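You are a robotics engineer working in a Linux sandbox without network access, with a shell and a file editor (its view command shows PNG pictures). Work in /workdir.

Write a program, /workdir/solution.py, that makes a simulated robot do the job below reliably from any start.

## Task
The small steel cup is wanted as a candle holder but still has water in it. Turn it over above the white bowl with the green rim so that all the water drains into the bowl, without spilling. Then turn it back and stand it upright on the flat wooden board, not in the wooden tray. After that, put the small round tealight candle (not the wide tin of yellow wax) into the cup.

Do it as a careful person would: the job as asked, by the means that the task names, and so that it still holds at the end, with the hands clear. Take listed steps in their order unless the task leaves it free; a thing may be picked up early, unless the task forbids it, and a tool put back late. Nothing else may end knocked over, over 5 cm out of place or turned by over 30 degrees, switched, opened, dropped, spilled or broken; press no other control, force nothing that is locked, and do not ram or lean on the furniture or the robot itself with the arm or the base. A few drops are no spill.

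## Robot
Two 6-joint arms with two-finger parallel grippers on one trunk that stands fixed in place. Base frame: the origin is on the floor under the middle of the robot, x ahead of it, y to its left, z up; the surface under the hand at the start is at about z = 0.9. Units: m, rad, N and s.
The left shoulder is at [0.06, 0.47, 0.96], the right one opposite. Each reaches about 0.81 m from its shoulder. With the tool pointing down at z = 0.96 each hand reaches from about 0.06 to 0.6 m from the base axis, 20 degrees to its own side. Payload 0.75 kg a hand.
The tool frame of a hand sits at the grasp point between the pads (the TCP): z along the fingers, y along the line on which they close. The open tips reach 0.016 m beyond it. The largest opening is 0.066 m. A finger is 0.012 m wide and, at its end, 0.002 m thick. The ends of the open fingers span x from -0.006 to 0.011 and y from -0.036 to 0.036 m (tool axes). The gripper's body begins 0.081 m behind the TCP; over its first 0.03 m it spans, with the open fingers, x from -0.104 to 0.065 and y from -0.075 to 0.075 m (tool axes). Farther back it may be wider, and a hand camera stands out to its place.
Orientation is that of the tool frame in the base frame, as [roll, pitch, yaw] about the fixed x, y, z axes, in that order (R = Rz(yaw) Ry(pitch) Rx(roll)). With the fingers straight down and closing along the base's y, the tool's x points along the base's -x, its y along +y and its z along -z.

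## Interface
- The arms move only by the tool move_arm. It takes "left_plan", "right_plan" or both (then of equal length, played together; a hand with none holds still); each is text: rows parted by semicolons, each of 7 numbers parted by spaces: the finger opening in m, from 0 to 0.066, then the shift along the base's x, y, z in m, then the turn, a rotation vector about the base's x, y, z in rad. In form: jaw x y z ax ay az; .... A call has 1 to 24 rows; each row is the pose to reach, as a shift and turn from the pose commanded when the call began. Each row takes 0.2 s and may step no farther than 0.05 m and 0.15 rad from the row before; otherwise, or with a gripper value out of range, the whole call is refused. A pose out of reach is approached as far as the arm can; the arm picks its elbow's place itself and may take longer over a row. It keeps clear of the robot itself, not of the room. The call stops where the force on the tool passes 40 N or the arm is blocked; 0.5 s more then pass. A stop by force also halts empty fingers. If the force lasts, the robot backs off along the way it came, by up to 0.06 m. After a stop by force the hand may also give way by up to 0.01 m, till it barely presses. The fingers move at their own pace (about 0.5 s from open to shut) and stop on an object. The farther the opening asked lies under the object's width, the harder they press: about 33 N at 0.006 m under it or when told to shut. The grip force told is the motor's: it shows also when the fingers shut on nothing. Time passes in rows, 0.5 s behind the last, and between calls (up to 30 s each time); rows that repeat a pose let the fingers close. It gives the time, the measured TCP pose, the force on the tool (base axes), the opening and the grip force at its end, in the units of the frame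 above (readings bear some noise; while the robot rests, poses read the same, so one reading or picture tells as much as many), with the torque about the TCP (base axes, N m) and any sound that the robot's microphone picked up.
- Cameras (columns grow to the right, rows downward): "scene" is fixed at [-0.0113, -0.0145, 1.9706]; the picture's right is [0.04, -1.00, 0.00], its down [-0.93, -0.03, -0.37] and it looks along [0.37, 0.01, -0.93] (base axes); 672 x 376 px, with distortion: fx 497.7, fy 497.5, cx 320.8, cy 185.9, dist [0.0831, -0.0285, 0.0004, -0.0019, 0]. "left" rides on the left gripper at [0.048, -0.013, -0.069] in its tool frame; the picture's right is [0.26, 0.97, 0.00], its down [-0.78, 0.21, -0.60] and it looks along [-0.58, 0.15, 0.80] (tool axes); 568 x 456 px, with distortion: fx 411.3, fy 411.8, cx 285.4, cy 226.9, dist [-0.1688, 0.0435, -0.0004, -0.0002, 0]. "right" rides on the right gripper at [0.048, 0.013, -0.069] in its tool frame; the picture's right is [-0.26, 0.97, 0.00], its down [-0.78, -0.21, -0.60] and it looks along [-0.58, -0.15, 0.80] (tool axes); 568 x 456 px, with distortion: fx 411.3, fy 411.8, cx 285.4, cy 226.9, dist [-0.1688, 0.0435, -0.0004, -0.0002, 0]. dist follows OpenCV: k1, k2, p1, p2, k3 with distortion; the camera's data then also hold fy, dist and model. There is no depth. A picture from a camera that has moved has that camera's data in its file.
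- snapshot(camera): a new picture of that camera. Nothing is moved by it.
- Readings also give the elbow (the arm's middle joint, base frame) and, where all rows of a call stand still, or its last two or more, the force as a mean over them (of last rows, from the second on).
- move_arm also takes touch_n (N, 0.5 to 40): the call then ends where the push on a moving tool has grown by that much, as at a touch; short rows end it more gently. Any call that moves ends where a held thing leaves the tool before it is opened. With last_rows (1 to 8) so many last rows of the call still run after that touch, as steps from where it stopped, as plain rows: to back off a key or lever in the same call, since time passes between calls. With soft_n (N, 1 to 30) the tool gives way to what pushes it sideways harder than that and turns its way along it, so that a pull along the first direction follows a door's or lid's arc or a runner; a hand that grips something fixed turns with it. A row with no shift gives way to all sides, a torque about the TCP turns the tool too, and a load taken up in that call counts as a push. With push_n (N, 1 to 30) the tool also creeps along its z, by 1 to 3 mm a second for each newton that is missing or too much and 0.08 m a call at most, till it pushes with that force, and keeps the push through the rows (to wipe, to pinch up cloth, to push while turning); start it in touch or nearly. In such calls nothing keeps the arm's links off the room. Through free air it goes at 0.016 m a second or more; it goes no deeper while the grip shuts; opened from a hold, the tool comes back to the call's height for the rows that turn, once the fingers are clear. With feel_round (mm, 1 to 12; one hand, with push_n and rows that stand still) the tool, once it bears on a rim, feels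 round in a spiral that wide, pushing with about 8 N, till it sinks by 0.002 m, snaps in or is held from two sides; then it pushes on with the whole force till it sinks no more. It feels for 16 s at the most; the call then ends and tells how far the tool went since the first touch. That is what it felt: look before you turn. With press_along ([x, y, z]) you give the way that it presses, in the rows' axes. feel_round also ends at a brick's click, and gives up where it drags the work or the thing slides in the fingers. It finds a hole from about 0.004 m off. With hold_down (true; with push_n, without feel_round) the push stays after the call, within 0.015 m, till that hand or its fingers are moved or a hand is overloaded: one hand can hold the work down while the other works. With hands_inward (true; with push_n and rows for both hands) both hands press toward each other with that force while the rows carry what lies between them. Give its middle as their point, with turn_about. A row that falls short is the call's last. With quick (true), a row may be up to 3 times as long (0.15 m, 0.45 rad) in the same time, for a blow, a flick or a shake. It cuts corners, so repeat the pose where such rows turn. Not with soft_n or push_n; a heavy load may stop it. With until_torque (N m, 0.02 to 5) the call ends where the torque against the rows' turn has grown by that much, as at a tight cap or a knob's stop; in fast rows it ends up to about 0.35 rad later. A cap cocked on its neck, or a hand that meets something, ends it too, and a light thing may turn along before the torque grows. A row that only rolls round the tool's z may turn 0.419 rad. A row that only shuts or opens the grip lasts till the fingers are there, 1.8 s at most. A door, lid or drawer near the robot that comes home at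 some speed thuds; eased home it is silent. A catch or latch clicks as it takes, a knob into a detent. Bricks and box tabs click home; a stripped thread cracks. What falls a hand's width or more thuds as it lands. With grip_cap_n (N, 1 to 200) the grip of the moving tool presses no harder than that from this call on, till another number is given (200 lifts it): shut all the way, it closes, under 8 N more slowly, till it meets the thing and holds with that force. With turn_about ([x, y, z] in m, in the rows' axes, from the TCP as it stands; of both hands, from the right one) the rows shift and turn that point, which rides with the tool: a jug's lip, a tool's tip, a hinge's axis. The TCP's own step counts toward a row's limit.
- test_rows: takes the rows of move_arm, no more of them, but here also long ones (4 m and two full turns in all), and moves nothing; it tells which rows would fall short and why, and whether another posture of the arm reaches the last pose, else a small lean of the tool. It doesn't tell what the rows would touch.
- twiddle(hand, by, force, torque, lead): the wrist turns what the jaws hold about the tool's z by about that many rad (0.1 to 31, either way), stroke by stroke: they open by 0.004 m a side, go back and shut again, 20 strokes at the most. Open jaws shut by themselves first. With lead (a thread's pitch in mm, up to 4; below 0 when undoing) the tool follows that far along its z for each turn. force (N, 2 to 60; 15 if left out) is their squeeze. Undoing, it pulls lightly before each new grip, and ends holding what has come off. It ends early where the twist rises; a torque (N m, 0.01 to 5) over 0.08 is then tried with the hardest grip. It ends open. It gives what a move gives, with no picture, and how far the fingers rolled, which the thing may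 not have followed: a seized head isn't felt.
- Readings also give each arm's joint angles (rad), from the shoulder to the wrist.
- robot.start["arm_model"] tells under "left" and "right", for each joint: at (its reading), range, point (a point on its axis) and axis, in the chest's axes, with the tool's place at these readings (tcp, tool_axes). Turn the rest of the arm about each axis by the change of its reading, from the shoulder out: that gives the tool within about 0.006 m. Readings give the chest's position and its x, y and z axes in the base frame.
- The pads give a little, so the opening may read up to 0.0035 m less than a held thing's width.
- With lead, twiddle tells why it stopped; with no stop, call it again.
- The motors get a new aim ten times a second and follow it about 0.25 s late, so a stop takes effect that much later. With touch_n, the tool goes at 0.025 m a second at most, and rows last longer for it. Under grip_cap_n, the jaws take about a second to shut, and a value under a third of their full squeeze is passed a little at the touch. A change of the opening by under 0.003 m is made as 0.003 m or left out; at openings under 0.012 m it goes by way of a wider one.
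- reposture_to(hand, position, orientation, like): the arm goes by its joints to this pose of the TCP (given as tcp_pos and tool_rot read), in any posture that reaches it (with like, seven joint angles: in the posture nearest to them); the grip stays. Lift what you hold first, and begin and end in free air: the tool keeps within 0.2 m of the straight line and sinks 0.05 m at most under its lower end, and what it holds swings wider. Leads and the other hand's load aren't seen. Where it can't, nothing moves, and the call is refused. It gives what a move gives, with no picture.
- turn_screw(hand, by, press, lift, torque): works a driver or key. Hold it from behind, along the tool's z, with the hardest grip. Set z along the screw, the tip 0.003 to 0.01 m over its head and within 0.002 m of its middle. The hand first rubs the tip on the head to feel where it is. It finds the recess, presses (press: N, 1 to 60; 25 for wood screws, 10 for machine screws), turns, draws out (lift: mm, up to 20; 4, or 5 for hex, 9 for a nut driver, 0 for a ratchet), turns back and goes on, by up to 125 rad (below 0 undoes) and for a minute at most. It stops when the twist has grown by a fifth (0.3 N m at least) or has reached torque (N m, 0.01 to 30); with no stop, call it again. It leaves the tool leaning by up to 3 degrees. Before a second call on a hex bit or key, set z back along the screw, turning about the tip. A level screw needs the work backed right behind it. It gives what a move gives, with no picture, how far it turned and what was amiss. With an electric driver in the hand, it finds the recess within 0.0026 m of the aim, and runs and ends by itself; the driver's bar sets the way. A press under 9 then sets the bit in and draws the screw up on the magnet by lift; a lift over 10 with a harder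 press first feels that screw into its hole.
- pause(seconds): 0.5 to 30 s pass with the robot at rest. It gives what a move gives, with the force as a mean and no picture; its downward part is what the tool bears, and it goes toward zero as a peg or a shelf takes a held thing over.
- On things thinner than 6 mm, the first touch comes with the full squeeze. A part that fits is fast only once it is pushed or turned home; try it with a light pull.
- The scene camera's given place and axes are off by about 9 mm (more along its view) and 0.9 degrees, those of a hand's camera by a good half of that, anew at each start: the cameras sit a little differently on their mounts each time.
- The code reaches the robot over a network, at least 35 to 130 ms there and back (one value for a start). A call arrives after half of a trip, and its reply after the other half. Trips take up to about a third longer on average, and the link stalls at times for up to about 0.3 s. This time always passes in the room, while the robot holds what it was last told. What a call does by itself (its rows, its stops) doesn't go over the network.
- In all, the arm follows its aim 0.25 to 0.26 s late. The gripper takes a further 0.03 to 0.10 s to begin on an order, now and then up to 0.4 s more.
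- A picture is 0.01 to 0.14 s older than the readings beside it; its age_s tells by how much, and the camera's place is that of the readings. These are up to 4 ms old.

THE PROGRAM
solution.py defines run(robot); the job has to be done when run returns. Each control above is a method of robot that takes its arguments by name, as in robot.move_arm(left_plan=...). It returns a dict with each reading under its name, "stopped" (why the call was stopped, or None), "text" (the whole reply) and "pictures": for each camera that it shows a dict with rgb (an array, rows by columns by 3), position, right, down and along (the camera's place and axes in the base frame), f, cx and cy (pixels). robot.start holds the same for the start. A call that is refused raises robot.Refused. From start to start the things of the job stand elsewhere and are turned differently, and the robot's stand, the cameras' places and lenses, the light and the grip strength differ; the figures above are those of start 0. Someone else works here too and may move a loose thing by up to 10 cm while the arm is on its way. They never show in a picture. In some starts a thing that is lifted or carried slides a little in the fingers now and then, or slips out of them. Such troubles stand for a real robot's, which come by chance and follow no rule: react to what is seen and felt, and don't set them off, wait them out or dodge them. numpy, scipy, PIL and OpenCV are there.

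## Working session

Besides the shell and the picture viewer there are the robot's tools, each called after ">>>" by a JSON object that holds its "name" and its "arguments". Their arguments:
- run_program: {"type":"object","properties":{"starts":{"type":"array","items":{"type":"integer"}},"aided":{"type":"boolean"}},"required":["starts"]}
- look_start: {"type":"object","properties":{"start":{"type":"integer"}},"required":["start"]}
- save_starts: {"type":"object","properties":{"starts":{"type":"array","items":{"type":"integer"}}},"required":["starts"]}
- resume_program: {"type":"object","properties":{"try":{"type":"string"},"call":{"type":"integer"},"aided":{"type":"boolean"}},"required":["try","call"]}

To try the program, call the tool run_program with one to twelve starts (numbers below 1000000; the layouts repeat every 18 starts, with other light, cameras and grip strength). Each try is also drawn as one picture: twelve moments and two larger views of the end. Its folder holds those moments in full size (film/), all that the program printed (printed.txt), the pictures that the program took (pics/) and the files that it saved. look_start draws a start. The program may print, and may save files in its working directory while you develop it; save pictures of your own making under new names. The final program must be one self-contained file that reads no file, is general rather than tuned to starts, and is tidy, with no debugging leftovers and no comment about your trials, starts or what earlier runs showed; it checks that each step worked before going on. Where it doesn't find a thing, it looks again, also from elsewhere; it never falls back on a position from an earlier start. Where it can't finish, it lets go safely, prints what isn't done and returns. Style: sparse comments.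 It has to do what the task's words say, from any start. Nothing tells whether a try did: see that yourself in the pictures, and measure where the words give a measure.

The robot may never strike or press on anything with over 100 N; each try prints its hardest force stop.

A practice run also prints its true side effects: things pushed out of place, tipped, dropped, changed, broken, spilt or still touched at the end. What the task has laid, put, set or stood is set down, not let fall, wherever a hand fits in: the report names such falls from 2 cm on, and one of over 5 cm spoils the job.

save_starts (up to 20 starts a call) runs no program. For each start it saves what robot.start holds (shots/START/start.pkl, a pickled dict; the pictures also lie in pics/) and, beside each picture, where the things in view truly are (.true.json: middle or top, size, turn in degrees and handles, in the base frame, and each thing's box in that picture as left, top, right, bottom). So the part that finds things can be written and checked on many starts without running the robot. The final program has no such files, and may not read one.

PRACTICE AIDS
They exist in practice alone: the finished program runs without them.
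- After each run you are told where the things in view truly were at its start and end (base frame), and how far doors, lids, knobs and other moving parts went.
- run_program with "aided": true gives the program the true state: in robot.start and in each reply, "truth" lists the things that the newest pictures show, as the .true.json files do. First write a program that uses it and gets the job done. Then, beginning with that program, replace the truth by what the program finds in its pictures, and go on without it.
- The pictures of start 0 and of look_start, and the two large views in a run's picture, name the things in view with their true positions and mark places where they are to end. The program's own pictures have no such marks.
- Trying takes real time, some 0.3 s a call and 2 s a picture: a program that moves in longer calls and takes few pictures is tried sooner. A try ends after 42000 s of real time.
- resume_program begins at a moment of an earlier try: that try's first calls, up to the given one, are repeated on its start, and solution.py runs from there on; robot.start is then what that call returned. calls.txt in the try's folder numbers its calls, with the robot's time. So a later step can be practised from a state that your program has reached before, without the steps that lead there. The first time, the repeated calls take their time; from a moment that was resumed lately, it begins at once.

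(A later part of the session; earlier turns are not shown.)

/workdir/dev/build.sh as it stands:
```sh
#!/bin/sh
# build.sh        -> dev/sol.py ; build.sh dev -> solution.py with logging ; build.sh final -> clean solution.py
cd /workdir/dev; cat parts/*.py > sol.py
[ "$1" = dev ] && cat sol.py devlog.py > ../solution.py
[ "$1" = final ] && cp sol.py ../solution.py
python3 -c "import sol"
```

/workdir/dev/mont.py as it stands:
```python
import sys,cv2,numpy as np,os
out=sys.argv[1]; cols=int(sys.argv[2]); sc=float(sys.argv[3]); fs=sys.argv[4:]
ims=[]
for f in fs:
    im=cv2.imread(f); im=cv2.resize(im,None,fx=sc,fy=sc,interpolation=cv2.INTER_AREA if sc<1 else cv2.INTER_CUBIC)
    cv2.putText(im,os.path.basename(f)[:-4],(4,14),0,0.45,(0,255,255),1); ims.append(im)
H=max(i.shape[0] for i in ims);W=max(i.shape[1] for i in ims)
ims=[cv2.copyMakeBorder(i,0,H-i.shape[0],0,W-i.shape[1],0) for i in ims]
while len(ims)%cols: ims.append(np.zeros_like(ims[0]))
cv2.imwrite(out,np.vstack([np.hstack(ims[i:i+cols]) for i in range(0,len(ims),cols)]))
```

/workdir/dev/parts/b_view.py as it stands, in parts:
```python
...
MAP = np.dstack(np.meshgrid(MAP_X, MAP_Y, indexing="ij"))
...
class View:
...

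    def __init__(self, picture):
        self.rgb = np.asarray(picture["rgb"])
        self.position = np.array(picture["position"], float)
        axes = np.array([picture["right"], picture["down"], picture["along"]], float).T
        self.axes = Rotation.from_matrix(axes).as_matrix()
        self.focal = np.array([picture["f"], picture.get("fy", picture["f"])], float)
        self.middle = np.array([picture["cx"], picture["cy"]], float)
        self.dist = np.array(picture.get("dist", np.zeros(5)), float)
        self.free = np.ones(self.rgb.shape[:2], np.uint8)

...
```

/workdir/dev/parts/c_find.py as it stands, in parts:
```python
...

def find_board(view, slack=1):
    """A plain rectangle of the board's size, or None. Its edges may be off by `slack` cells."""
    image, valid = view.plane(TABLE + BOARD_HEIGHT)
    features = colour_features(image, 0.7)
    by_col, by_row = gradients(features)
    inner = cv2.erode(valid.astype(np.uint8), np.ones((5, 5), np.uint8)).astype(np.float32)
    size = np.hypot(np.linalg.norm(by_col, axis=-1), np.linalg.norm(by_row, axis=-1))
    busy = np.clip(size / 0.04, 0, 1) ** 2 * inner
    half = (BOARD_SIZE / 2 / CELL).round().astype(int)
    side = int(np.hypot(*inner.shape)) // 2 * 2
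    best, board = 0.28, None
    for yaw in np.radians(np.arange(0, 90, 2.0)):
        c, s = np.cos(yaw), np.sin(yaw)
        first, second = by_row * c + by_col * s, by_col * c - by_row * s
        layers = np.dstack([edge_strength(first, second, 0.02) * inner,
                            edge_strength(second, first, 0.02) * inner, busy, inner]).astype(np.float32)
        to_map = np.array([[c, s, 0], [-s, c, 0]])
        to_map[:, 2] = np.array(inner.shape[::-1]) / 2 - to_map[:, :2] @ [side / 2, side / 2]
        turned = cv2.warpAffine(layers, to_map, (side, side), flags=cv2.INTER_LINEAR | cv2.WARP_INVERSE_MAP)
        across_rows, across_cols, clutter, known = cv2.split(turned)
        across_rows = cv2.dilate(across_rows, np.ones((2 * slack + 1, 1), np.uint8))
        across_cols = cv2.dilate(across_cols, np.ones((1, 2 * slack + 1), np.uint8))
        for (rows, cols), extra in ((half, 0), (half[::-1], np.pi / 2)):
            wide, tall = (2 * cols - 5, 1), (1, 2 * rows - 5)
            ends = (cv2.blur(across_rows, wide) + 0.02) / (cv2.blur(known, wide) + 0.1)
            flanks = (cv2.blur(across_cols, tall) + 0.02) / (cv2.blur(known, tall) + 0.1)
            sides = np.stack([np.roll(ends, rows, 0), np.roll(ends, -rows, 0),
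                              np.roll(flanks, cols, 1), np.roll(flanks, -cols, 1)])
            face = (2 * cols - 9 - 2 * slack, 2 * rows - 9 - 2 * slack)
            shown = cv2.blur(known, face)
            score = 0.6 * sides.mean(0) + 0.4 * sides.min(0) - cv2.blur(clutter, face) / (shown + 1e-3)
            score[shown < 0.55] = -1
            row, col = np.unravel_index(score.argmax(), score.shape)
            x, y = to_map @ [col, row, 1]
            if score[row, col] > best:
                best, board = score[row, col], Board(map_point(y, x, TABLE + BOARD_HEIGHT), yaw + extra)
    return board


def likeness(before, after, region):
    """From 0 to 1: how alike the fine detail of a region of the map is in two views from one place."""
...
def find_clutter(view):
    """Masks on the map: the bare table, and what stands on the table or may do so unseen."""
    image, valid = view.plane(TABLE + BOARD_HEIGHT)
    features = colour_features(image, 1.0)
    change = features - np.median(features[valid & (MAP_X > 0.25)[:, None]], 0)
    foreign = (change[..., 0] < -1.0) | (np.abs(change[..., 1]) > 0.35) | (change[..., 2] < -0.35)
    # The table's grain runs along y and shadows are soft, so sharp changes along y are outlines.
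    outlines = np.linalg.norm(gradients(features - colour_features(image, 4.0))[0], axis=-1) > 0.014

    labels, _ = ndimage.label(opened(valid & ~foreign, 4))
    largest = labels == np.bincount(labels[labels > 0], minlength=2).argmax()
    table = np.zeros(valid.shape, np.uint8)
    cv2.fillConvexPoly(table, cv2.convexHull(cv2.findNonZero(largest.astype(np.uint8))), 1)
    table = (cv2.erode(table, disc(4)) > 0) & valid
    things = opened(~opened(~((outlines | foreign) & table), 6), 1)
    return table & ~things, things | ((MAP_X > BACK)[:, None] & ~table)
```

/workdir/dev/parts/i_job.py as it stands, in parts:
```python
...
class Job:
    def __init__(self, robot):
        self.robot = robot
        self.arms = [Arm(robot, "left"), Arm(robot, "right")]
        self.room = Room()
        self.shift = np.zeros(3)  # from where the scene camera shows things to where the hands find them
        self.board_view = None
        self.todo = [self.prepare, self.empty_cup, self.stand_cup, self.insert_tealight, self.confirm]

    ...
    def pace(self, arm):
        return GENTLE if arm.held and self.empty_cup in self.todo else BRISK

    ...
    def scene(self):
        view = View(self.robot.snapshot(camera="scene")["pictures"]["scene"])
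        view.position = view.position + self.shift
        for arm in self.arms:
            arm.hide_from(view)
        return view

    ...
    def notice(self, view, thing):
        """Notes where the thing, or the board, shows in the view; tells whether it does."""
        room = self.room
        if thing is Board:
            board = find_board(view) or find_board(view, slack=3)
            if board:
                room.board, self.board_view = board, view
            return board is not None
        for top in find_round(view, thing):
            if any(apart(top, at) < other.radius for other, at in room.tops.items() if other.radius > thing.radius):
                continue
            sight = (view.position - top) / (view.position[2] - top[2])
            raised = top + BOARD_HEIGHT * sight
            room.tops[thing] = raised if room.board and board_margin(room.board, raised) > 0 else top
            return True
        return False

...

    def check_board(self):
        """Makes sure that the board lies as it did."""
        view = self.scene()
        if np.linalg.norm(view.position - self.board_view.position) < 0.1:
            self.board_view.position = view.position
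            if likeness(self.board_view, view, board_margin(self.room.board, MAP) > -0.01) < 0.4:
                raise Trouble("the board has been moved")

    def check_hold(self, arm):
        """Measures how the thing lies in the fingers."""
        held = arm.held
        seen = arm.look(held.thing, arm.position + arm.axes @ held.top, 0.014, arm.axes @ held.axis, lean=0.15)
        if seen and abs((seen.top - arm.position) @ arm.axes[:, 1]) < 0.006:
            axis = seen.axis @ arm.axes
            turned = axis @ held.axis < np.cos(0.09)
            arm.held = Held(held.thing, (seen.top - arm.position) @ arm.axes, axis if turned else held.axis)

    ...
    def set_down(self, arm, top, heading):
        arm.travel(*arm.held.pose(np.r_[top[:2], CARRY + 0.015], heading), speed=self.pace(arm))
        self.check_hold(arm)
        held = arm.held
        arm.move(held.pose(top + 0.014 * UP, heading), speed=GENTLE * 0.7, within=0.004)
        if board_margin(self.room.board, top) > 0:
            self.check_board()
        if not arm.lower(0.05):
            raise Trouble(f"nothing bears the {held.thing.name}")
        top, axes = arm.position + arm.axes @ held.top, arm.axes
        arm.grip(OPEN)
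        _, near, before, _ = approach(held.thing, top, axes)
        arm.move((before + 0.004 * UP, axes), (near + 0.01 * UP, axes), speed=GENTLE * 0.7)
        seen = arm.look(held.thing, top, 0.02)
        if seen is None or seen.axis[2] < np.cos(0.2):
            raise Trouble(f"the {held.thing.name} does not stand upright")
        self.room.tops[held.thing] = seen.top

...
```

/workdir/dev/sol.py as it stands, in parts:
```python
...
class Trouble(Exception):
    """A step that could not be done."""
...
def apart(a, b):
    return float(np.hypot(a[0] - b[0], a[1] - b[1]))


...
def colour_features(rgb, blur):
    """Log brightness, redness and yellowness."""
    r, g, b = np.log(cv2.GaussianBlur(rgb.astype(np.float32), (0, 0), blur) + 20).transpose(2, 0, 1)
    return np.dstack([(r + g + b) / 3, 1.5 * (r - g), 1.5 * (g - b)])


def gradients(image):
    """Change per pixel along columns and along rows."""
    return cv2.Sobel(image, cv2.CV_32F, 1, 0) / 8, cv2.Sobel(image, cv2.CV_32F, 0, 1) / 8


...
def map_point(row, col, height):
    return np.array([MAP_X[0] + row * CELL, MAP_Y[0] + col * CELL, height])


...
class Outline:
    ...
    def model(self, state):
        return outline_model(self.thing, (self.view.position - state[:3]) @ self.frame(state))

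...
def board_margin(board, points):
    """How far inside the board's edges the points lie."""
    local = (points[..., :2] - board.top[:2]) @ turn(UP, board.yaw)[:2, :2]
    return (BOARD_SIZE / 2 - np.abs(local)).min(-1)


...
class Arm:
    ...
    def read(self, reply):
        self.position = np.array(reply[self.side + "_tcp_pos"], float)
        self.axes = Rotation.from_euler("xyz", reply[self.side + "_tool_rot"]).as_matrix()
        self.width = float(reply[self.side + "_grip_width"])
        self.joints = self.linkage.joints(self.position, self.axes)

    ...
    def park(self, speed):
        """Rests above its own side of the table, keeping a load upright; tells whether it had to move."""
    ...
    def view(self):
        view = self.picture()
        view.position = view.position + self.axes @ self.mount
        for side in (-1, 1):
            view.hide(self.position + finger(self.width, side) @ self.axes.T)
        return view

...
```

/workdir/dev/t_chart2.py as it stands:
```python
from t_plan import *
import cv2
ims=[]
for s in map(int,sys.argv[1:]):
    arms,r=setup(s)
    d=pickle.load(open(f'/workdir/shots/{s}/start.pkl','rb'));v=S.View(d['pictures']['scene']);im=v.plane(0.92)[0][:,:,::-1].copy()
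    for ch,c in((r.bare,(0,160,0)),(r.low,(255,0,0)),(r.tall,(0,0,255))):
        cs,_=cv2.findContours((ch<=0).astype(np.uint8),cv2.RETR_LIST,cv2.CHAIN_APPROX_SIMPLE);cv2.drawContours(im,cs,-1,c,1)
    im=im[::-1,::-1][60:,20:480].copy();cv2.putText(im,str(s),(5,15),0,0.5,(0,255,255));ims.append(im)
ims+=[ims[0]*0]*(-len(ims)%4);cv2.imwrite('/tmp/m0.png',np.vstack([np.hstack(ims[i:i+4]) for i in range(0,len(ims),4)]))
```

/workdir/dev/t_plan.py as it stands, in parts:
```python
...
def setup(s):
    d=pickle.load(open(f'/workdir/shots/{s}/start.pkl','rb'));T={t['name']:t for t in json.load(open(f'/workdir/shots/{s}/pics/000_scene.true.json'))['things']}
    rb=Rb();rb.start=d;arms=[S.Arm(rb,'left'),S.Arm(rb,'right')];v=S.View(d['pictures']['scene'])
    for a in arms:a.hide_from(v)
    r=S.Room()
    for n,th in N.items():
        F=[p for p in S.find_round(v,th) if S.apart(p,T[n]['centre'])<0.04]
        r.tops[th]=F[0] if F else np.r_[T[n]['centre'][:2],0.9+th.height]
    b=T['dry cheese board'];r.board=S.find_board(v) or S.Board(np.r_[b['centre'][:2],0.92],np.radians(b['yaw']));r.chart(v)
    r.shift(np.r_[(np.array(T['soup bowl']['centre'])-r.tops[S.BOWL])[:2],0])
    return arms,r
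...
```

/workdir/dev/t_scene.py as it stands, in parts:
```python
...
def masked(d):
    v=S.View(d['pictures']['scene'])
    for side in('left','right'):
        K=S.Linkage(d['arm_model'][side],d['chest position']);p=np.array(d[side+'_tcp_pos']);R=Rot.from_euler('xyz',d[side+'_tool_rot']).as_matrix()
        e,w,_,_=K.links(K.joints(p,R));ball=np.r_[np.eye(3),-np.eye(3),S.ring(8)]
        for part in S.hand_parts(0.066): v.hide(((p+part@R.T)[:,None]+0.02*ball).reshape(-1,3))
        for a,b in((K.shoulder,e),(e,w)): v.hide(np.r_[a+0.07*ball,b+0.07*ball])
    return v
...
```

View /tmp/m0.png

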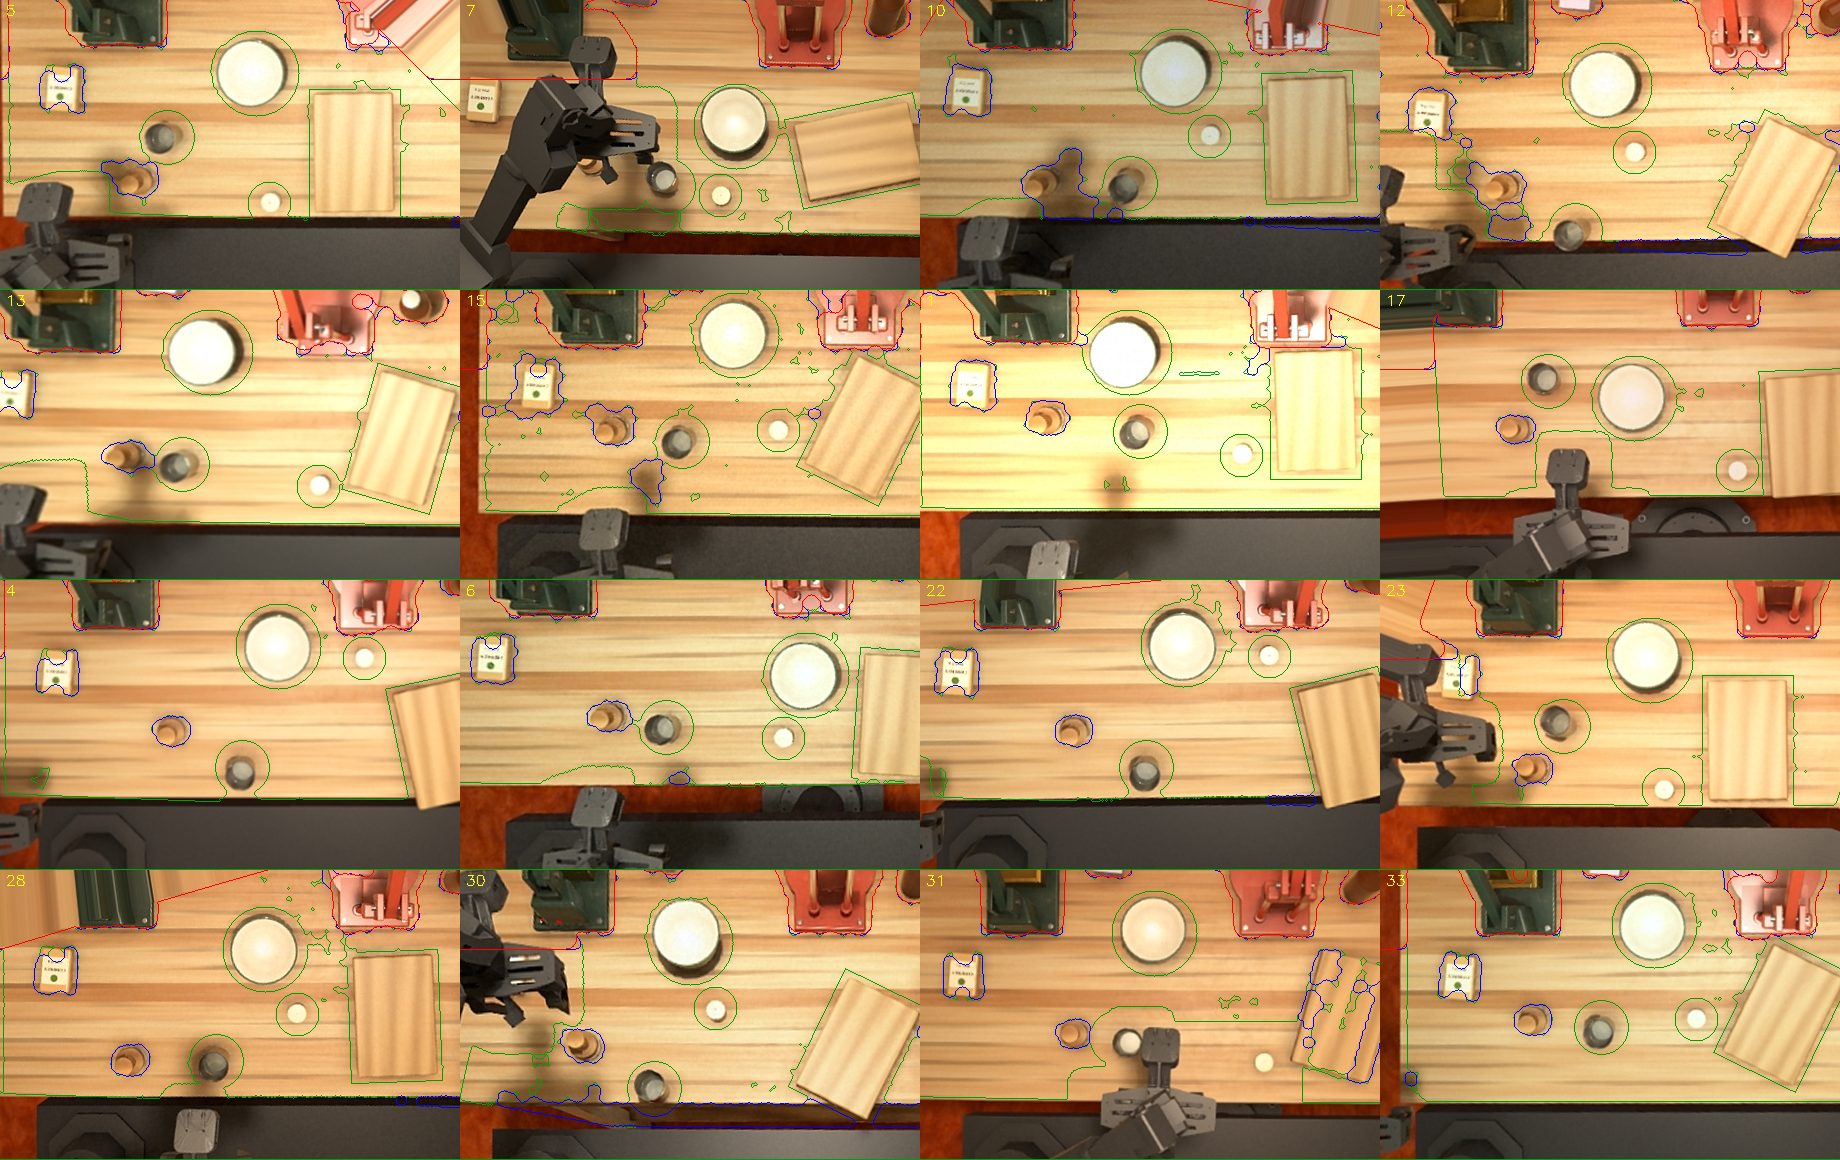

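```bash
cd /workdir/dev; python3 - <<'E'
s=open('parts/c_find.py').read()
s=s.replace('''    outlines = np.linalg.norm(gradients(features - colour_features(image, 4.0))[0], axis=-1) > 0.014
''','''    detail = np.linalg.norm(gradients(features - colour_features(image, 4.0))[0], axis=-1)
    outlines = detail > 0.011 + 2.2 * np.median(detail[valid])
''')
open('parts/c_find.py','w').write(s)
E
./build.sh; cat t_scene.py; python3 t_scene.py 2>&1 | tail -42 | cut -c1-170; python3 t_chart2.py 5 10 12 15 13 6 30 31
```

```text
import sol as S,pickle,json,numpy as np,time,glob,cv2,sys
from scipy.spatial.transform import Rotation as Rot
np.set_printoptions(precision=2,suppress=True,linewidth=200)
N={'steel cup':S.CUP,'soup bowl':S.BOWL,'tealight':S.TEALIGHT}
ims=[]
def masked(d):
    v=S.View(d['pictures']['scene'])
    for side in('left','right'):
        K=S.Linkage(d['arm_model'][side],d['chest position']);p=np.array(d[side+'_tcp_pos']);R=Rot.from_euler('xyz',d[side+'_tool_rot']).as_matrix()
        e,w,_,_=K.links(K.joints(p,R));ball=np.r_[np.eye(3),-np.eye(3),S.ring(8)]
        for part in S.hand_parts(0.066): v.hide(((p+part@R.T)[:,None]+0.02*ball).reshape(-1,3))
        for a,b in((K.shoulder,e),(e,w)): v.hide(np.r_[a+0.07*ball,b+0.07*ball])
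    return v
if __name__=='__main__':
  for s in sorted(int(f.split('/')[-1]) for f in glob.glob('/workdir/shots/*')):
    d=pickle.load(open(f'/workdir/shots/{s}/start.pkl','rb'));T={t['name']:t for t in json.load(open(f'/workdir/shots/{s}/pics/000_scene.true.json'))['things']}
    v=masked(d);line=f'{s}:'
    for n,th in N.items():
        F=S.find_round(v,th)
        line+=f' {th.name} '+','.join(str(round(S.apart(p,T[n]['centre'])*1000)) if n in T else '?' for p in F)
    print(line,end=' | ' if s%2==0 else '\n')
    bare,th,tall=S.find_clutter(v);im=v.plane(0.92)[0][:,:,::-1].copy()
    im[~bare&~th]//=3;im[th]=im[th]//2+np.uint8([120,0,0]);im[tall]=im[tall]//2+np.uint8([0,120,0])
    im=im[::-1,::-1].copy();cv2.putText(im,str(s),(4,20),0,0.7,(255,255,255),2);ims.append(cv2.resize(im,None,fx=0.7,fy=0.7,interpolation=cv2.INTER_AREA))
  cv2.imwrite('/tmp/m0.png',np.vstack([np.hstack(ims[16+4*i:20+4*i]) for i in range(5)]))
0: cup 7,29 bowl 7 tealight 3 | Traceback (most recent call last):
  File "/workdir/dev/t_scene.py", line 22, in <module>
    bare,th,tall=S.find_clutter(v);im=v.plane(0.92)[0][:,:,::-1].copy()
    ^^^^^^^^^^^^
ValueError: not enough values to unpack (expected 3, got 2)
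```

View /tmp/m0.png

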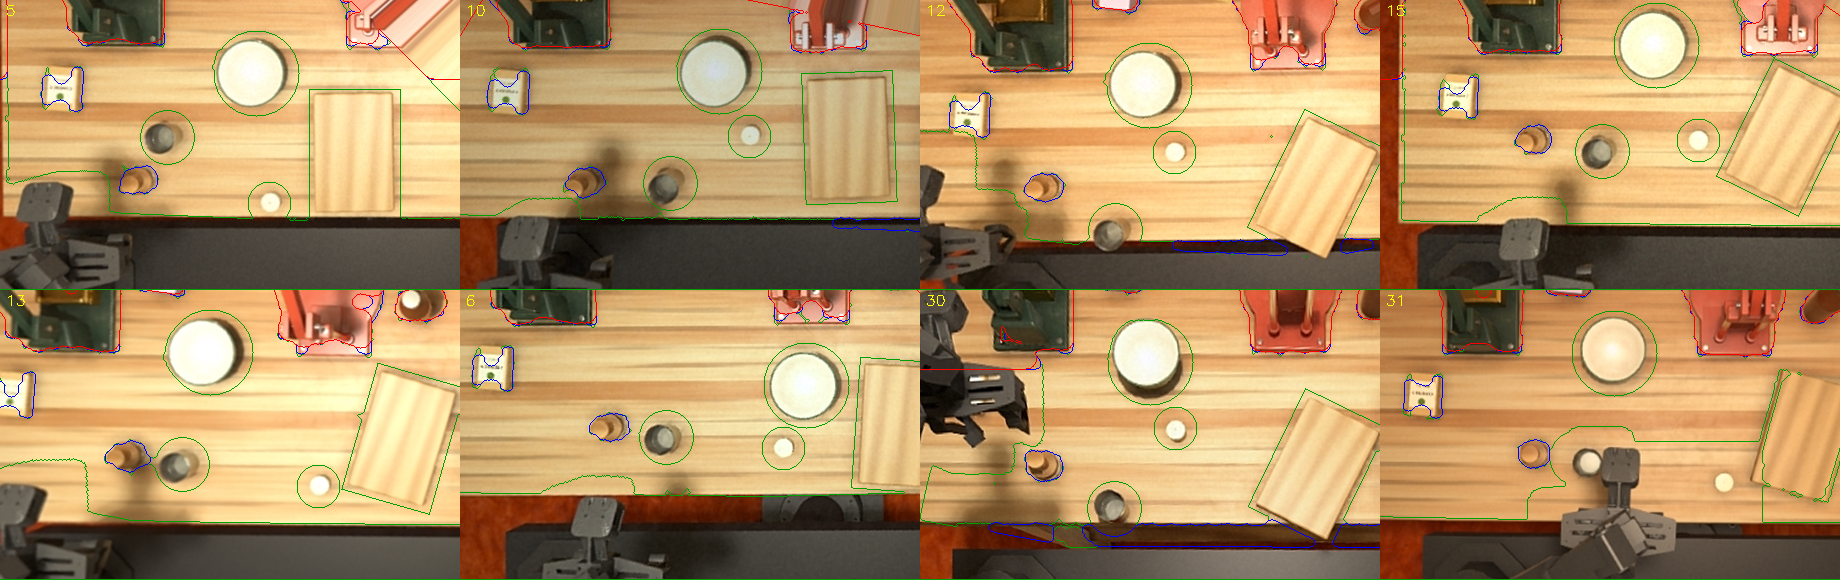

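```bash
cd /workdir/dev; cat > t_board.py <<'E'
from t_scene import *
import inspect,re
src=inspect.getsource(S.find_board).replace("def find_board","def fb").replace("best, board = 0.28, None","best, board = 0.28, None; out=[]").replace("            if score[row, col] > best:","            out.append((score[row,col],map_point(y,x,0.92),yaw+extra,sides[:,row,col],shown[row,col]))\n            if score[row, col] > best:").replace("return board","return out")
exec(src,S.__dict__)
for s in range(38):
    d=pickle.load(open(f'/workdir/shots/{s}/start.pkl','rb'));T={t['name']:t for t in json.load(open(f'/workdir/shots/{s}/pics/000_scene.true.json'))['things']}
    v=masked(d);o=S.fb(v);c=T['dry cheese board']['centre']
    t=max([x for x in o if S.apart(x[1],c)<0.04],key=lambda x:x[0],default=None);f=max([x for x in o if S.apart(x[1],c)>=0.04],key=lambda x:x[0])
    print(s,'true',None if t is None else (round(float(t[0]),2),t[3],round(float(t[4]),2)),'false',round(float(f[0]),2),f[3],round(float(f[4]),2),f[1][:2])
E
python3 t_board.py
```

```text
0 true (0.49, array([0.86, 0.65, 0.76, 0.78], dtype=float32), 1.0) false 0.13 [0.3  0.54 0.65 0.51] 1.0 [ 0.48 -0.16]
1 true (0.44, array([0.7 , 0.81, 0.72, 0.75], dtype=float32), 1.0) false 0.23 [0.2  0.87 0.42 0.16] 0.8 [ 0.14 -0.24]
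2 true (0.39, array([0.62, 0.86, 0.77, 0.69], dtype=float32), 0.79) false 0.32 [0.46 0.83 1.46 0.61] 1.0 [0.55 0.36]
3 true (0.52, array([0.82, 0.66, 0.8 , 0.66], dtype=float32), 1.0) false 0.2 [0.2  0.77 0.3  0.11] 0.55 [ 0.11 -0.26]
4 true (0.46, array([0.86, 0.8 , 0.65, 0.73], dtype=float32), 1.0) false 0.39 [0.19 3.87 0.04 0.43] 1.0 [0.58 0.23]
5 true (0.51, array([0.82, 0.78, 0.74, 0.71], dtype=float32), 1.0) false 0.2 [0.2  0.87 0.38 0.19] 0.8 [ 0.14 -0.22]
6 true (0.54, array([0.78, 0.73, 0.75, 0.69], dtype=float32), 1.0) false 0.17 [0.2  0.86 0.36 0.21] 0.62 [ 0.12 -0.25]
7 true (0.53, array([0.84, 0.64, 0.69, 0.76], dtype=float32), 1.0) false 0.1 [0.85 0.58 0.03 0.52] 1.0 [ 0.42 -0.14]
8 true None false 0.23 [0.86 0.3  3.44 0.03] 0.86 [ 0.3  -0.14]
9 true (0.35, array([0.75, 0.77, 0.84, 0.74], dtype=float32), 1.0) false 0.05 [0.33 0.54 2.06 0.49] 1.0 [0.55 0.46]
10 true (0.45, array([0.66, 0.79, 0.71, 0.7 ], dtype=float32), 1.0) false 0.11 [0.74 0.18 0.2  0.53] 0.57 [0.68 0.07]
11 true (0.44, array([0.69, 0.83, 0.71, 0.7 ], dtype=float32), 1.0) false 0.23 [0.32 1.8  0.44 0.29] 1.0 [0.47 0.37]
12 true (0.47, array([0.76, 0.76, 0.8 , 0.81], dtype=float32), 1.0) false 0.11 [0.71 0.2  0.31 0.39] 0.55 [0.79 0.08]
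13 true (0.42, array([0.67, 0.73, 0.73, 0.6 ], dtype=float32), 1.0) false 0.22 [0.2  0.86 0.21 0.1 ] 0.55 [ 0.11 -0.21]
14 true (0.42, array([0.62, 0.67, 0.67, 0.71], dtype=float32), 1.0) false 0.19 [0.75 0.55 0.55 0.8 ] 1.0 [0.58 0.58]
15 true (0.48, array([0.74, 0.71, 0.77, 0.68], dtype=float32), 1.0) false 0.19 [0.48 0.48 0.72 0.47] 1.0 [0.63 0.02]
16 true None false 0.09 [0.49 0.44 0.45 0.52] 1.0 [0.6  0.16]
17 true (0.56, array([0.89, 0.72, 0.72, 0.76], dtype=float32), 1.0) false 0.23 [0.2  0.86 0.14 0.25] 0.57 [ 0.11 -0.05]
18 true (0.5, array([0.66, 0.79, 0.8 , 0.72], dtype=float32), 1.0) false 0.22 [0.2  0.85 0.13 0.32] 0.57 [0.11 0.2 ]
19 true (0.54, array([0.8 , 0.77, 0.67, 0.85], dtype=float32), 1.0) false 0.23 [0.2  0.88 0.25 0.16] 0.55 [ 0.11 -0.21]
20 true None false 0.22 [0.64 0.54 0.53 0.81] 1.0 [0.58 0.37]
21 true (0.55, array([0.72, 0.71, 0.68, 0.7 ], dtype=float32), 1.0) false 0.21 [0.2  0.86 0.35 0.15] 0.62 [ 0.12 -0.23]
22 true (0.48, array([0.85, 0.84, 0.67, 0.79], dtype=float32), 1.0) false 0.24 [0.2  0.8  0.5  0.14] 0.86 [ 0.15 -0.21]
23 true (0.51, array([0.81, 0.66, 0.78, 0.71], dtype=float32), 1.0) false 0.22 [0.2  0.89 0.17 0.26] 0.55 [0.11 0.21]
24 true (0.44, array([0.73, 0.81, 0.74, 0.68], dtype=float32), 1.0) false 0.21 [0.2  0.85 0.41 0.15] 0.7 [ 0.13 -0.22]
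25 true (0.49, array([0.7 , 0.8 , 0.73, 0.71], dtype=float32), 1.0) false 0.16 [0.2  0.87 0.22 0.21] 0.74 [ 0.13 -0.08]
26 true (0.4, array([0.83, 0.82, 0.62, 0.81], dtype=float32), 0.95) false 0.17 [0.53 0.52 1.46 0.4 ] 1.0 [0.63 0.46]
27 true (0.52, array([0.73, 0.74, 0.81, 0.71], dtype=float32), 1.0) false 0.18 [0.2  0.86 0.38 0.2 ] 0.74 [ 0.13 -0.23]
28 true (0.55, array([0.71, 0.82, 0.74, 0.76], dtype=float32), 1.0) false 0.19 [0.2  0.87 0.2  0.7 ] 0.59 [0.13 0.03]
29 true (0.62, array([0.78, 0.71, 0.73, 0.86], dtype=float32), 1.0) false 0.16 [0.81 0.66 0.25 0.32] 0.81 [0.34 0.28]
30 true (0.53, array([0.83, 0.69, 0.68, 0.88], dtype=float32), 1.0) false 0.11 [0.51 0.46 0.49 0.55] 1.0 [0.59 0.22]
31 true (0.5, array([0.69, 0.79, 0.68, 0.68], dtype=float32), 1.0) false 0.39 [0.74 0.48 0.25 2.62] 0.81 [ 0.29 -0.02]
32 true (0.58, array([0.77, 0.69, 0.73, 0.78], dtype=float32), 1.0) false 0.13 [0.42 0.2  0.75 0.43] 0.56 [0.79 0.13]
33 true (0.49, array([0.7 , 0.73, 0.7 , 0.65], dtype=float32), 1.0) false 0.24 [0.67 0.55 0.59 0.89] 1.0 [0.67 0.5 ]
34 true (0.42, array([0.55, 0.85, 0.73, 0.76], dtype=float32), 0.66) false 0.15 [0.2  0.73 0.28 0.18] 0.56 [0.11 0.08]
35 true (0.51, array([0.88, 0.65, 0.66, 0.74], dtype=float32), 1.0) false 0.24 [0.2  0.86 0.13 0.37] 0.61 [ 0.11 -0.02]
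36 true (0.38, array([0.61, 0.76, 0.74, 0.69], dtype=float32), 1.0) false 0.22 [0.2  0.86 0.3  0.15] 0.67 [ 0.12 -0.22]
37 true (0.44, array([0.63, 0.81, 0.81, 0.7 ], dtype=float32), 1.0) false 0.14 [0.53 0.44 0.85 0.43] 1.0 [0.61 0.05]
```

```bash
cd /workdir/dev; python3 - <<'E'
s=open('parts/c_find.py').read()
s=s.replace('''np.ones((2 * slack + 1, 1), np.uint8))
''','''np.ones((2 * slack + 1, 1), np.uint8)) * known
''').replace('''np.ones((1, 2 * slack + 1), np.uint8))
''','''np.ones((1, 2 * slack + 1), np.uint8)) * known
''')
open('parts/c_find.py','w').write(s)
E
./build.sh; sed -i 's/^    print(s,.*/    print(s,None if t is None else (round(float(t[0]),2),round(float(t[4]),2)),round(float(f[0]),2),f[1][:2],end=" | ")/' t_board.py; python3 t_board.py; python3 mont.py /tmp/m1.png 2 1 ../shots/{8,16,20,34}/pics/000_scene.png
```

```text
0 (0.49, 1.0) 0.13 [ 0.48 -0.16] | 1 (0.44, 1.0) 0.23 [ 0.14 -0.24] | 2 (0.39, 0.79) 0.19 [ 0.43 -0.15] | 3 (0.52, 1.0) 0.19 [ 0.11 -0.27] | 4 (0.46, 1.0) 0.24 [0.11 0.25] | 5 (0.51, 1.0) 0.2 [ 0.14 -0.22] | 6 (0.54, 1.0) 0.17 [ 0.12 -0.25] | 7 (0.53, 1.0) 0.1 [ 0.42 -0.14] | 8 None 0.2 [0.11 0.03] | 9 (0.35, 1.0) 0.02 [0.35 0.29] | 10 (0.45, 1.0) 0.11 [0.68 0.07] | 11 (0.44, 1.0) 0.22 [0.52 0.37] | 12 (0.47, 1.0) 0.11 [0.79 0.08] | 13 (0.42, 1.0) 0.22 [ 0.11 -0.21] | 14 (0.42, 1.0) 0.19 [0.58 0.58] | 15 (0.48, 1.0) 0.19 [0.63 0.02] | 16 None 0.09 [0.6  0.16] | 17 (0.56, 1.0) 0.22 [ 0.11 -0.05] | 18 (0.5, 1.0) 0.22 [0.11 0.2 ] | 19 (0.54, 1.0) 0.23 [ 0.11 -0.21] | 20 None 0.22 [0.58 0.37] | 21 (0.55, 1.0) 0.21 [ 0.12 -0.23] | 22 (0.48, 1.0) 0.24 [ 0.15 -0.21] | 23 (0.51, 1.0) 0.22 [0.11 0.21] | 24 (0.44, 1.0) 0.21 [ 0.13 -0.22] | 25 (0.49, 1.0) 0.16 [ 0.13 -0.08] | 26 (0.4, 0.95) 0.13 [0.56 0.47] | 27 (0.52, 1.0) 0.18 [ 0.13 -0.23]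 | 28 (0.55, 1.0) 0.17 [ 0.13 -0.02] | 29 (0.62, 1.0) 0.16 [0.34 0.28] | 30 (0.53, 1.0) 0.11 [0.59 0.22] | 31 (0.5, 1.0) 0.25 [0.57 0.57] | 32 (0.58, 1.0) 0.13 [0.79 0.13] | 33 (0.49, 1.0) 0.22 [0.56 0.5 ] | 34 (0.41, 0.66) 0.15 [0.11 0.08] | 35 (0.51, 1.0) 0.24 [ 0.11 -0.02] | 36 (0.38, 1.0) 0.22 [ 0.12 -0.22] | 37 (0.44, 1.0) 0.14 [0.61 0.05] | 
```

View /tmp/m1.png

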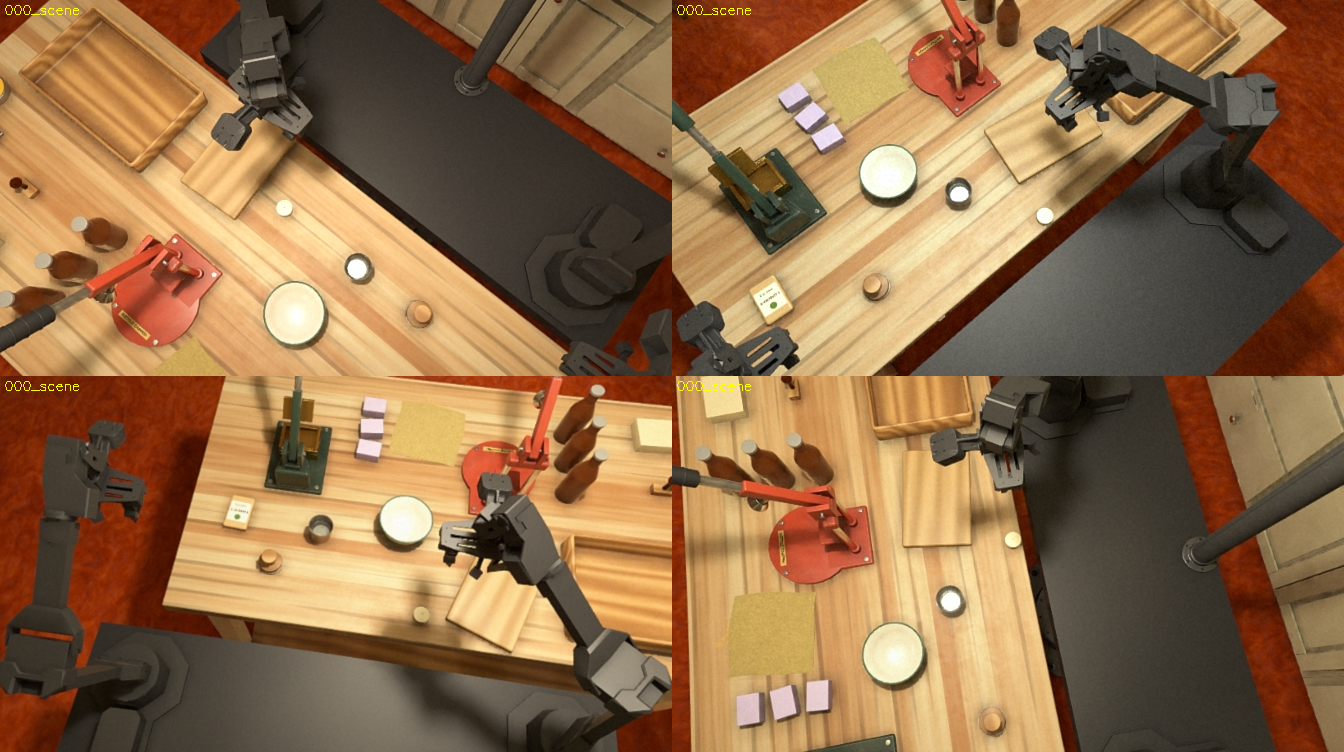

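```bash
cd /workdir/dev; python3 - <<'E'
s=open('parts/i_job.py').read()
s=s.replace('''            board = find_board(view) or find_board(view, slack=3)
            if board:
                room.board, self.board_view = board, view
            return board is not None
''','''            if self.board_view and self.board_lies(view):
                return True
            board = find_board(view, 1 if view.fixed else 3)
            if board:
                room.board, self.board_view = board, view if view.fixed else None
            return board is not None
''')
i=s.index('    def check_board');j=s.index('    def check_hold')
s=s[:i]+'''    def board_lies(self, view):
        """Whether the board's grain and edges show where they did."""
        if not view.fixed:
            return False
        self.board_view.position = view.position
        return likeness(self.board_view, view, board_margin(self.room.board, MAP) > -0.01) > 0.4

'''+s[j:]
s=s.replace('''        if board_margin(self.room.board, top) > 0:
            self.check_board()
''','''        if board_margin(self.room.board, top) > 0 and self.board_view and not self.board_lies(self.scene()):
            arm.park(self.pace(arm))
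            raise Trouble("the board has been moved")
''')
s=s.replace('''["scene"])
        view.position''','''["scene"], fixed=True)
        view.position''')
open('parts/i_job.py','w').write(s)
s=open('parts/b_view.py').read()
s=s.replace('''    def __init__(self, picture):
''','''    def __init__(self, picture, fixed=False):
        self.fixed = fixed
''')
open('parts/b_view.py','w').write(s)
s=open('parts/c_find.py').read()
s=s.replace("def find_board(view, slack=1):","def find_board(view, slack=1):").replace("if score[row, col] > best:","if score[row, col] > best and 0.2 < map_point(y, x, 0)[0] < 0.62:")
open('parts/c_find.py','w').write(s)
E
./build.sh dev; python3 t_choice.py
```

```text
0 l pitch 50 slew -45 g 0.3 pour 0.0 b inf t 8 [] [0.06, 0.06, 0.05]
1 l pitch 45 slew 30 g 0.1 pour 0.0 b 1.1 t 7 [] 
2 r pitch 45 slew -15 g 1.0 pour 0.0 b 0.1 t 6 [] 
3 l pitch 45 slew -60 g 1.5 pour 0.1 b 0.5 t 6 [('felt waxi', 24)] 
4 r pitch 55 slew -1 g 0.0 pour inf b 0.0 t 6 [] 
5 l pitch 60 slew -60 g 2.9 pour 0.2 b 0.2 t 5 [('felt waxi', 11)] 
6 l pitch 60 slew 45 g 0.4 pour inf b inf t 5 [] 
7 l pitch 45 slew 28 g 0.1 pour 0.0 b 0.7 t 5 [] 
8 r pitch 60 slew -0 g 0.0 pour inf b 0.0 t 4 [] 
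9 l pitch 55 slew -30 g 0.1 pour 0.0 b 0.0 t 5 [] 
10 l pitch 45 slew 30 g 0.1 pour 0.0 b 0.4 t 5 [] 
11 l pitch 55 slew 16 g 0.1 pour 0.0 b 0.0 t 5 [] 
12 l pitch 45 slew 30 g 0.3 pour -0.0 b 0.8 t 5 [] 
13 l pitch 45 slew 61 g 0.7 pour 0.0 b 1.9 t 5 [] 
14 l pitch 45 slew 45 g 1.0 pour 0.0 b 0.1 t 5 [] 
15 l pitch 45 slew 30 g 0.1 pour 0.4 b 0.8 t 3 [] 
16 l pitch 45 slew 30 g 0.1 pour 0.0 b 2.1 t 5 [] 
17 l pitch 68 slew 45 g 1.9 pour 0.3 b inf t 6 [('soup bowl', 29), ('felt waxi', 19)] 
```

>>> {"name": "run_program", "arguments": {"starts": [11,3], "aided": true}}

```text
start 11: the program ran to its end; ended at 135 s after 88 calls; force stops 0; side effects: dredger is still touched; picture: runs/013_start11/film.png
truly, at the start (base frame, m): steel cup middle [0.362, 0.153, 0.925], turned 11.0 degrees; soup bowl middle [0.491, 0.176, 0.928], turned 4.0 degrees; dry cheese board middle [0.348, -0.115, 0.91], turned 87.0 degrees; tealight middle [0.312, 0.052, 0.91], turned 174.0 degrees; market tray middle [0.4, -0.449, 0.93], turned 90.0 degrees; felt waxing pad middle [0.36, 0.421, 0.925], turned 97.0 degrees; open board wax tin middle [0.59, -0.679, 0.912], turned -90.0 degrees; cider bottle middle [0.66, -0.29, 0.988], turned 92.0 degrees
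truly, at the end (base frame, m): steel cup middle [0.291, -0.465, 1.13], turned -75.0 degrees; soup bowl middle [0.491, 0.176, 0.928], turned 4.0 degrees; dry cheese board middle [0.348, -0.115, 0.91], turned 87.0 degrees; tealight middle [0.289, -0.466, 1.119], turned 108.0 degrees; market tray middle [0.4, -0.449, 0.93], turned 90.0 degrees; felt waxing pad middle [0.36, 0.421, 0.925], turned 97.0 degrees; comfrey packet middle [0.48, 0.52, 0.909], turned 86.0 degrees; open board wax tin middle [0.59, -0.679, 0.912], turned -90.0 degrees; cider bottle middle [0.66, -0.29, 0.988], turned 92.0 degrees
truly, parts that move: soap press lever turns from 0 (shut) to 53 (open) degrees: -0 at the start, -0 to -0 on the way, -0 at the end; bottle capper lever turns from 0 (shut) to 53 (open) degrees: -0 at the start, -0 to -0 on the way, -0 at the end
The job is done.

start 3: the program ran to its end; ended at 220 s after 160 calls; force stops 0; side effects: tealight is still touched; dredger is still touched; picture: runs/013_start3/film.png
truly, at the start (base frame, m): steel cup middle [0.467, 0.26, 0.925], turned -101.0 degrees; soup bowl middle [0.458, 0.113, 0.928], turned 156.0 degrees; dry cheese board middle [0.417, -0.165, 0.91], turned -71.0 degrees; tealight middle [0.285, 0.027, 0.91], turned 68.0 degrees; market tray middle [0.37, -0.5, 0.93], turned 90.0 degrees; felt waxing pad middle [0.33, 0.37, 0.925], turned 97.0 degrees; open board wax tin middle [0.56, -0.73, 0.912], turned -90.0 degrees; cider bottle middle [0.66, -0.29, 0.988], turned 92.0 degrees
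truly, at the end (base frame, m): steel cup middle [0.293, -0.474, 1.129], turned -131.0 degrees; soup bowl middle [0.465, 0.117, 0.928], turned 170.0 degrees; dry cheese board middle [0.417, -0.165, 0.91], turned -71.0 degrees; tealight middle [0.297, -0.475, 1.147], turned 31.0 degrees; market tray middle [0.37, -0.5, 0.93], turned 90.0 degrees; felt waxing pad middle [0.33, 0.37, 0.925], turned 97.0 degrees; comfrey packet middle [0.48, 0.52, 0.909], turned 86.0 degrees; soap press lever middle [0.701, 0.4, 1.113], turned to -0.0 degrees (shut 0.0, open 53.0); open board wax tin middle [0.56, -0.73, 0.912], turned -90.0 degrees; cider bottle middle [0.66, -0.29, 0.988], turned 92.0 degrees
truly, parts that move: soap press lever turns from 0 (shut) to 53 (open) degrees: -0 at the start, -0 to -0 on the way, -0 at the end; bottle capper lever turns from 0 (shut) to 53 (open) degrees: -0 at the start, -0 to -0 on the way, -0 at the end
the tealight does not go in
the cup has left its place on the board
the right arm stopped in row 5 (right hand): the held thing left the tool; the commanded pose is now the measured one
The job is done.
```

```bash
cd /workdir/runs; grep -v "move . to" 013_start11/log.txt | cut -c1-230 | tail -42; echo; tail -22 013_start11/log.txt | grep move
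```

```text
[45 68s] grip (0.066,) w 65.9 at [ 350.8 -109.1  944.9]
[47 71s] fit cup [ 349. -108.  964.] off [-1.4 -0.4 -1. ] axis [ 0.8 -1.6] sup 0.89 shown 0.74 true [0.343, -0.115, 0.945] tilt 0
[50 78s] likeness 0.83
[50 78s] notice board True [ 349. -108.  920.] true [0.348, -0.115, 0.91] tilt 0
[50 78s] notice cup True [ 347. -108.  970.] true [0.343, -0.115, 0.945] tilt 0
[50 78s] STEP insert_tealight
[51 78s] likeness 0.83
[51 78s] notice board True [ 349. -108.  920.] true [0.348, -0.115, 0.91] tilt 0
[51 78s] notice cup True [ 347. -108.  970.] true [0.343, -0.115, 0.945] tilt 0
[52 78s] notice tealight True [310.  58. 915.] true [0.312, 0.052, 0.91] tilt 0
[52 78s] PICK right tealight pitch 72 slew 0
[52 78s] grip (0.066,) w 66.0 at [ 300.3 -470.4 1158.4]
[55 84s] fit tealight [317.  44. 916.] off [  7.4 -13.8   1.4] axis [0.  2.4] sup 0.82 shown 1.00 true [0.312, 0.052, 0.91] tilt 0
[57 86s] fit tealight [317.  46. 918.] off [-0.7  1.6  2. ] axis [-0.1  3.5] sup 0.77 shown 1.00 true [0.312, 0.052, 0.91] tilt 0
[59 88s] fit tealight [316.  46. 920.] off [-0.8 -0.2  1.4] axis [-2.   2.8] sup 0.71 shown 1.00 true [0.312, 0.052, 0.91] tilt 0
[59 88s] register [ -4.8 -12.1   0. ]
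[62 93s] grip (0, 12) w 36.7 at [315.5  45.3 933.5]
[64 95s] fit tealight [319.  45. 944.] off [ 1.  -0.6  0. ] axis [ 0.2 -2. ] sup 0.62 shown 0.85 true [0.314, 0.053, 0.935] tilt 0
[64 95s] check_hold top [ 3.5 -1.  13.3] pitch 72 w 36.7
[66 98s] fit tealight [ 299.  -82. 1045.] off [-0.4  0.4 -1.6] axis [-5.5 -3.4] sup 0.73 shown 0.85 true [0.294, -0.073, 1.038] tilt 3
[66 98s] check_hold top [ 4.  -0.5 14.9] pitch 78 w 36.7
[67 98s] fit cup [ 353. -124.  970.] off [-0.5 -3.3  0.4] axis [1.5 2.5] sup 0.89 shown 0.74 true [0.343, -0.115, 0.945] tilt 0
[67 98s] register [ -2.9 -11.3   0. ]
[71 103s] fit tealight [ 354. -120. 1007.] off [-0.1 -0.4 -0. ] axis [-3.2 -2.7] sup 0.71 shown 0.86 true [0.351, -0.113, 1.0] tilt 4
[71 103s] check_hold top [ 4.4 -0.6 14.9] pitch 78 w 36.7
[72 103s] fit cup [ 348. -123.  968.] off [-7.2 -3.5 -2. ] axis [-0.2  2.4] sup 0.93 shown 0.30 true [0.343, -0.115, 0.945] tilt 0
[74 105s] fit tealight [ 347. -122.  994.] off [0.1 0.2 0.3] axis [-2.  -2.3] sup 0.69 shown 0.83 true [0.343, -0.115, 0.987] tilt 4
[74 105s] check_hold top [ 4.1 -0.6 14.6] pitch 78 w 36.7
[75 105s] fit cup [ 349. -121.  969.] off [0.7 1.9 0.6] axis [0.1 4.3] sup 0.87 shown 0.57 true [0.343, -0.115, 0.945] tilt 0
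[78 109s] DEV 0 read centre [ 350.  -121.8  954. ] tilt 2 cup true [0.344, -0.117, 0.946] tilt 3 bowl true [0.491, 0.176, 0.928] tilt 0 tea true [0.346, -0.115, 0.954] tilt 5
[79 115s] grip (0.0414, 12) w 37.0 at [ 349.8 -120.8  976.7]
[80 116s] grip (0.0187, 12) w 36.5 at [ 349.8 -120.7  976.7]
[81 122s] grip (0.0454,) w 37.6 at [ 349.8 -120.6  977.2]
[83 130s] grip (0.066,) w 37.7 at [ 349.8 -121.6 1027.1]
[85 131s] fit cup [ 346. -121. 1001.] off [-2.6  0.4 32.1] axis [-16.3  -2.8] sup 0.56 shown 0.77 true [0.334, -0.129, 0.996] tilt 1
[86 131s] fit tealight [ 356. -113.  948.] off [ 7.5  8.7 11.1] axis [-6.5 -2.9] sup 0.58 shown 1.00 true [0.334, -0.129, 0.984] tilt 1
[86 131s] STEP confirm
[88 135s] likeness 0.99
[88 135s] notice board True [ 357. -119.  920.] true [0.348, -0.115, 0.91] tilt 0
[88 135s] notice cup False  true [0.291, -0.465, 1.13] tilt 13
[88 135s] notice tealight False  true [0.289, -0.466, 1.119] tilt 13
[88 135s] END

[73 105s] move r to [ 348. -122. 1010.] err [-1.3  0.6 -0.3] rot 0.3 w 36.7 within 0.002
[76 107s] move r to [ 349. -120. 1004.] err [-0.6  1.2  0. ] rot 0.3 w 36.7 within 0.0015
[77 109s] move r to [ 349. -120.  974.] err [ 1.2 -0.4  2.4] rot 0.4 w 36.4
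[82 124s] move r to [ 349. -120. 1029.] err [ 1.2 -1.1 -1.5] rot 0.3 w 37.6
[84 131s] move r to [ 340. -131. 1027.] err [-0.5  0.3  0.7] rot 0.5 w 37.7
[87 135s] move r to [ 300. -470. 1160.] err [0.9 2.6 1.9] rot 0.4 w 37.7
```

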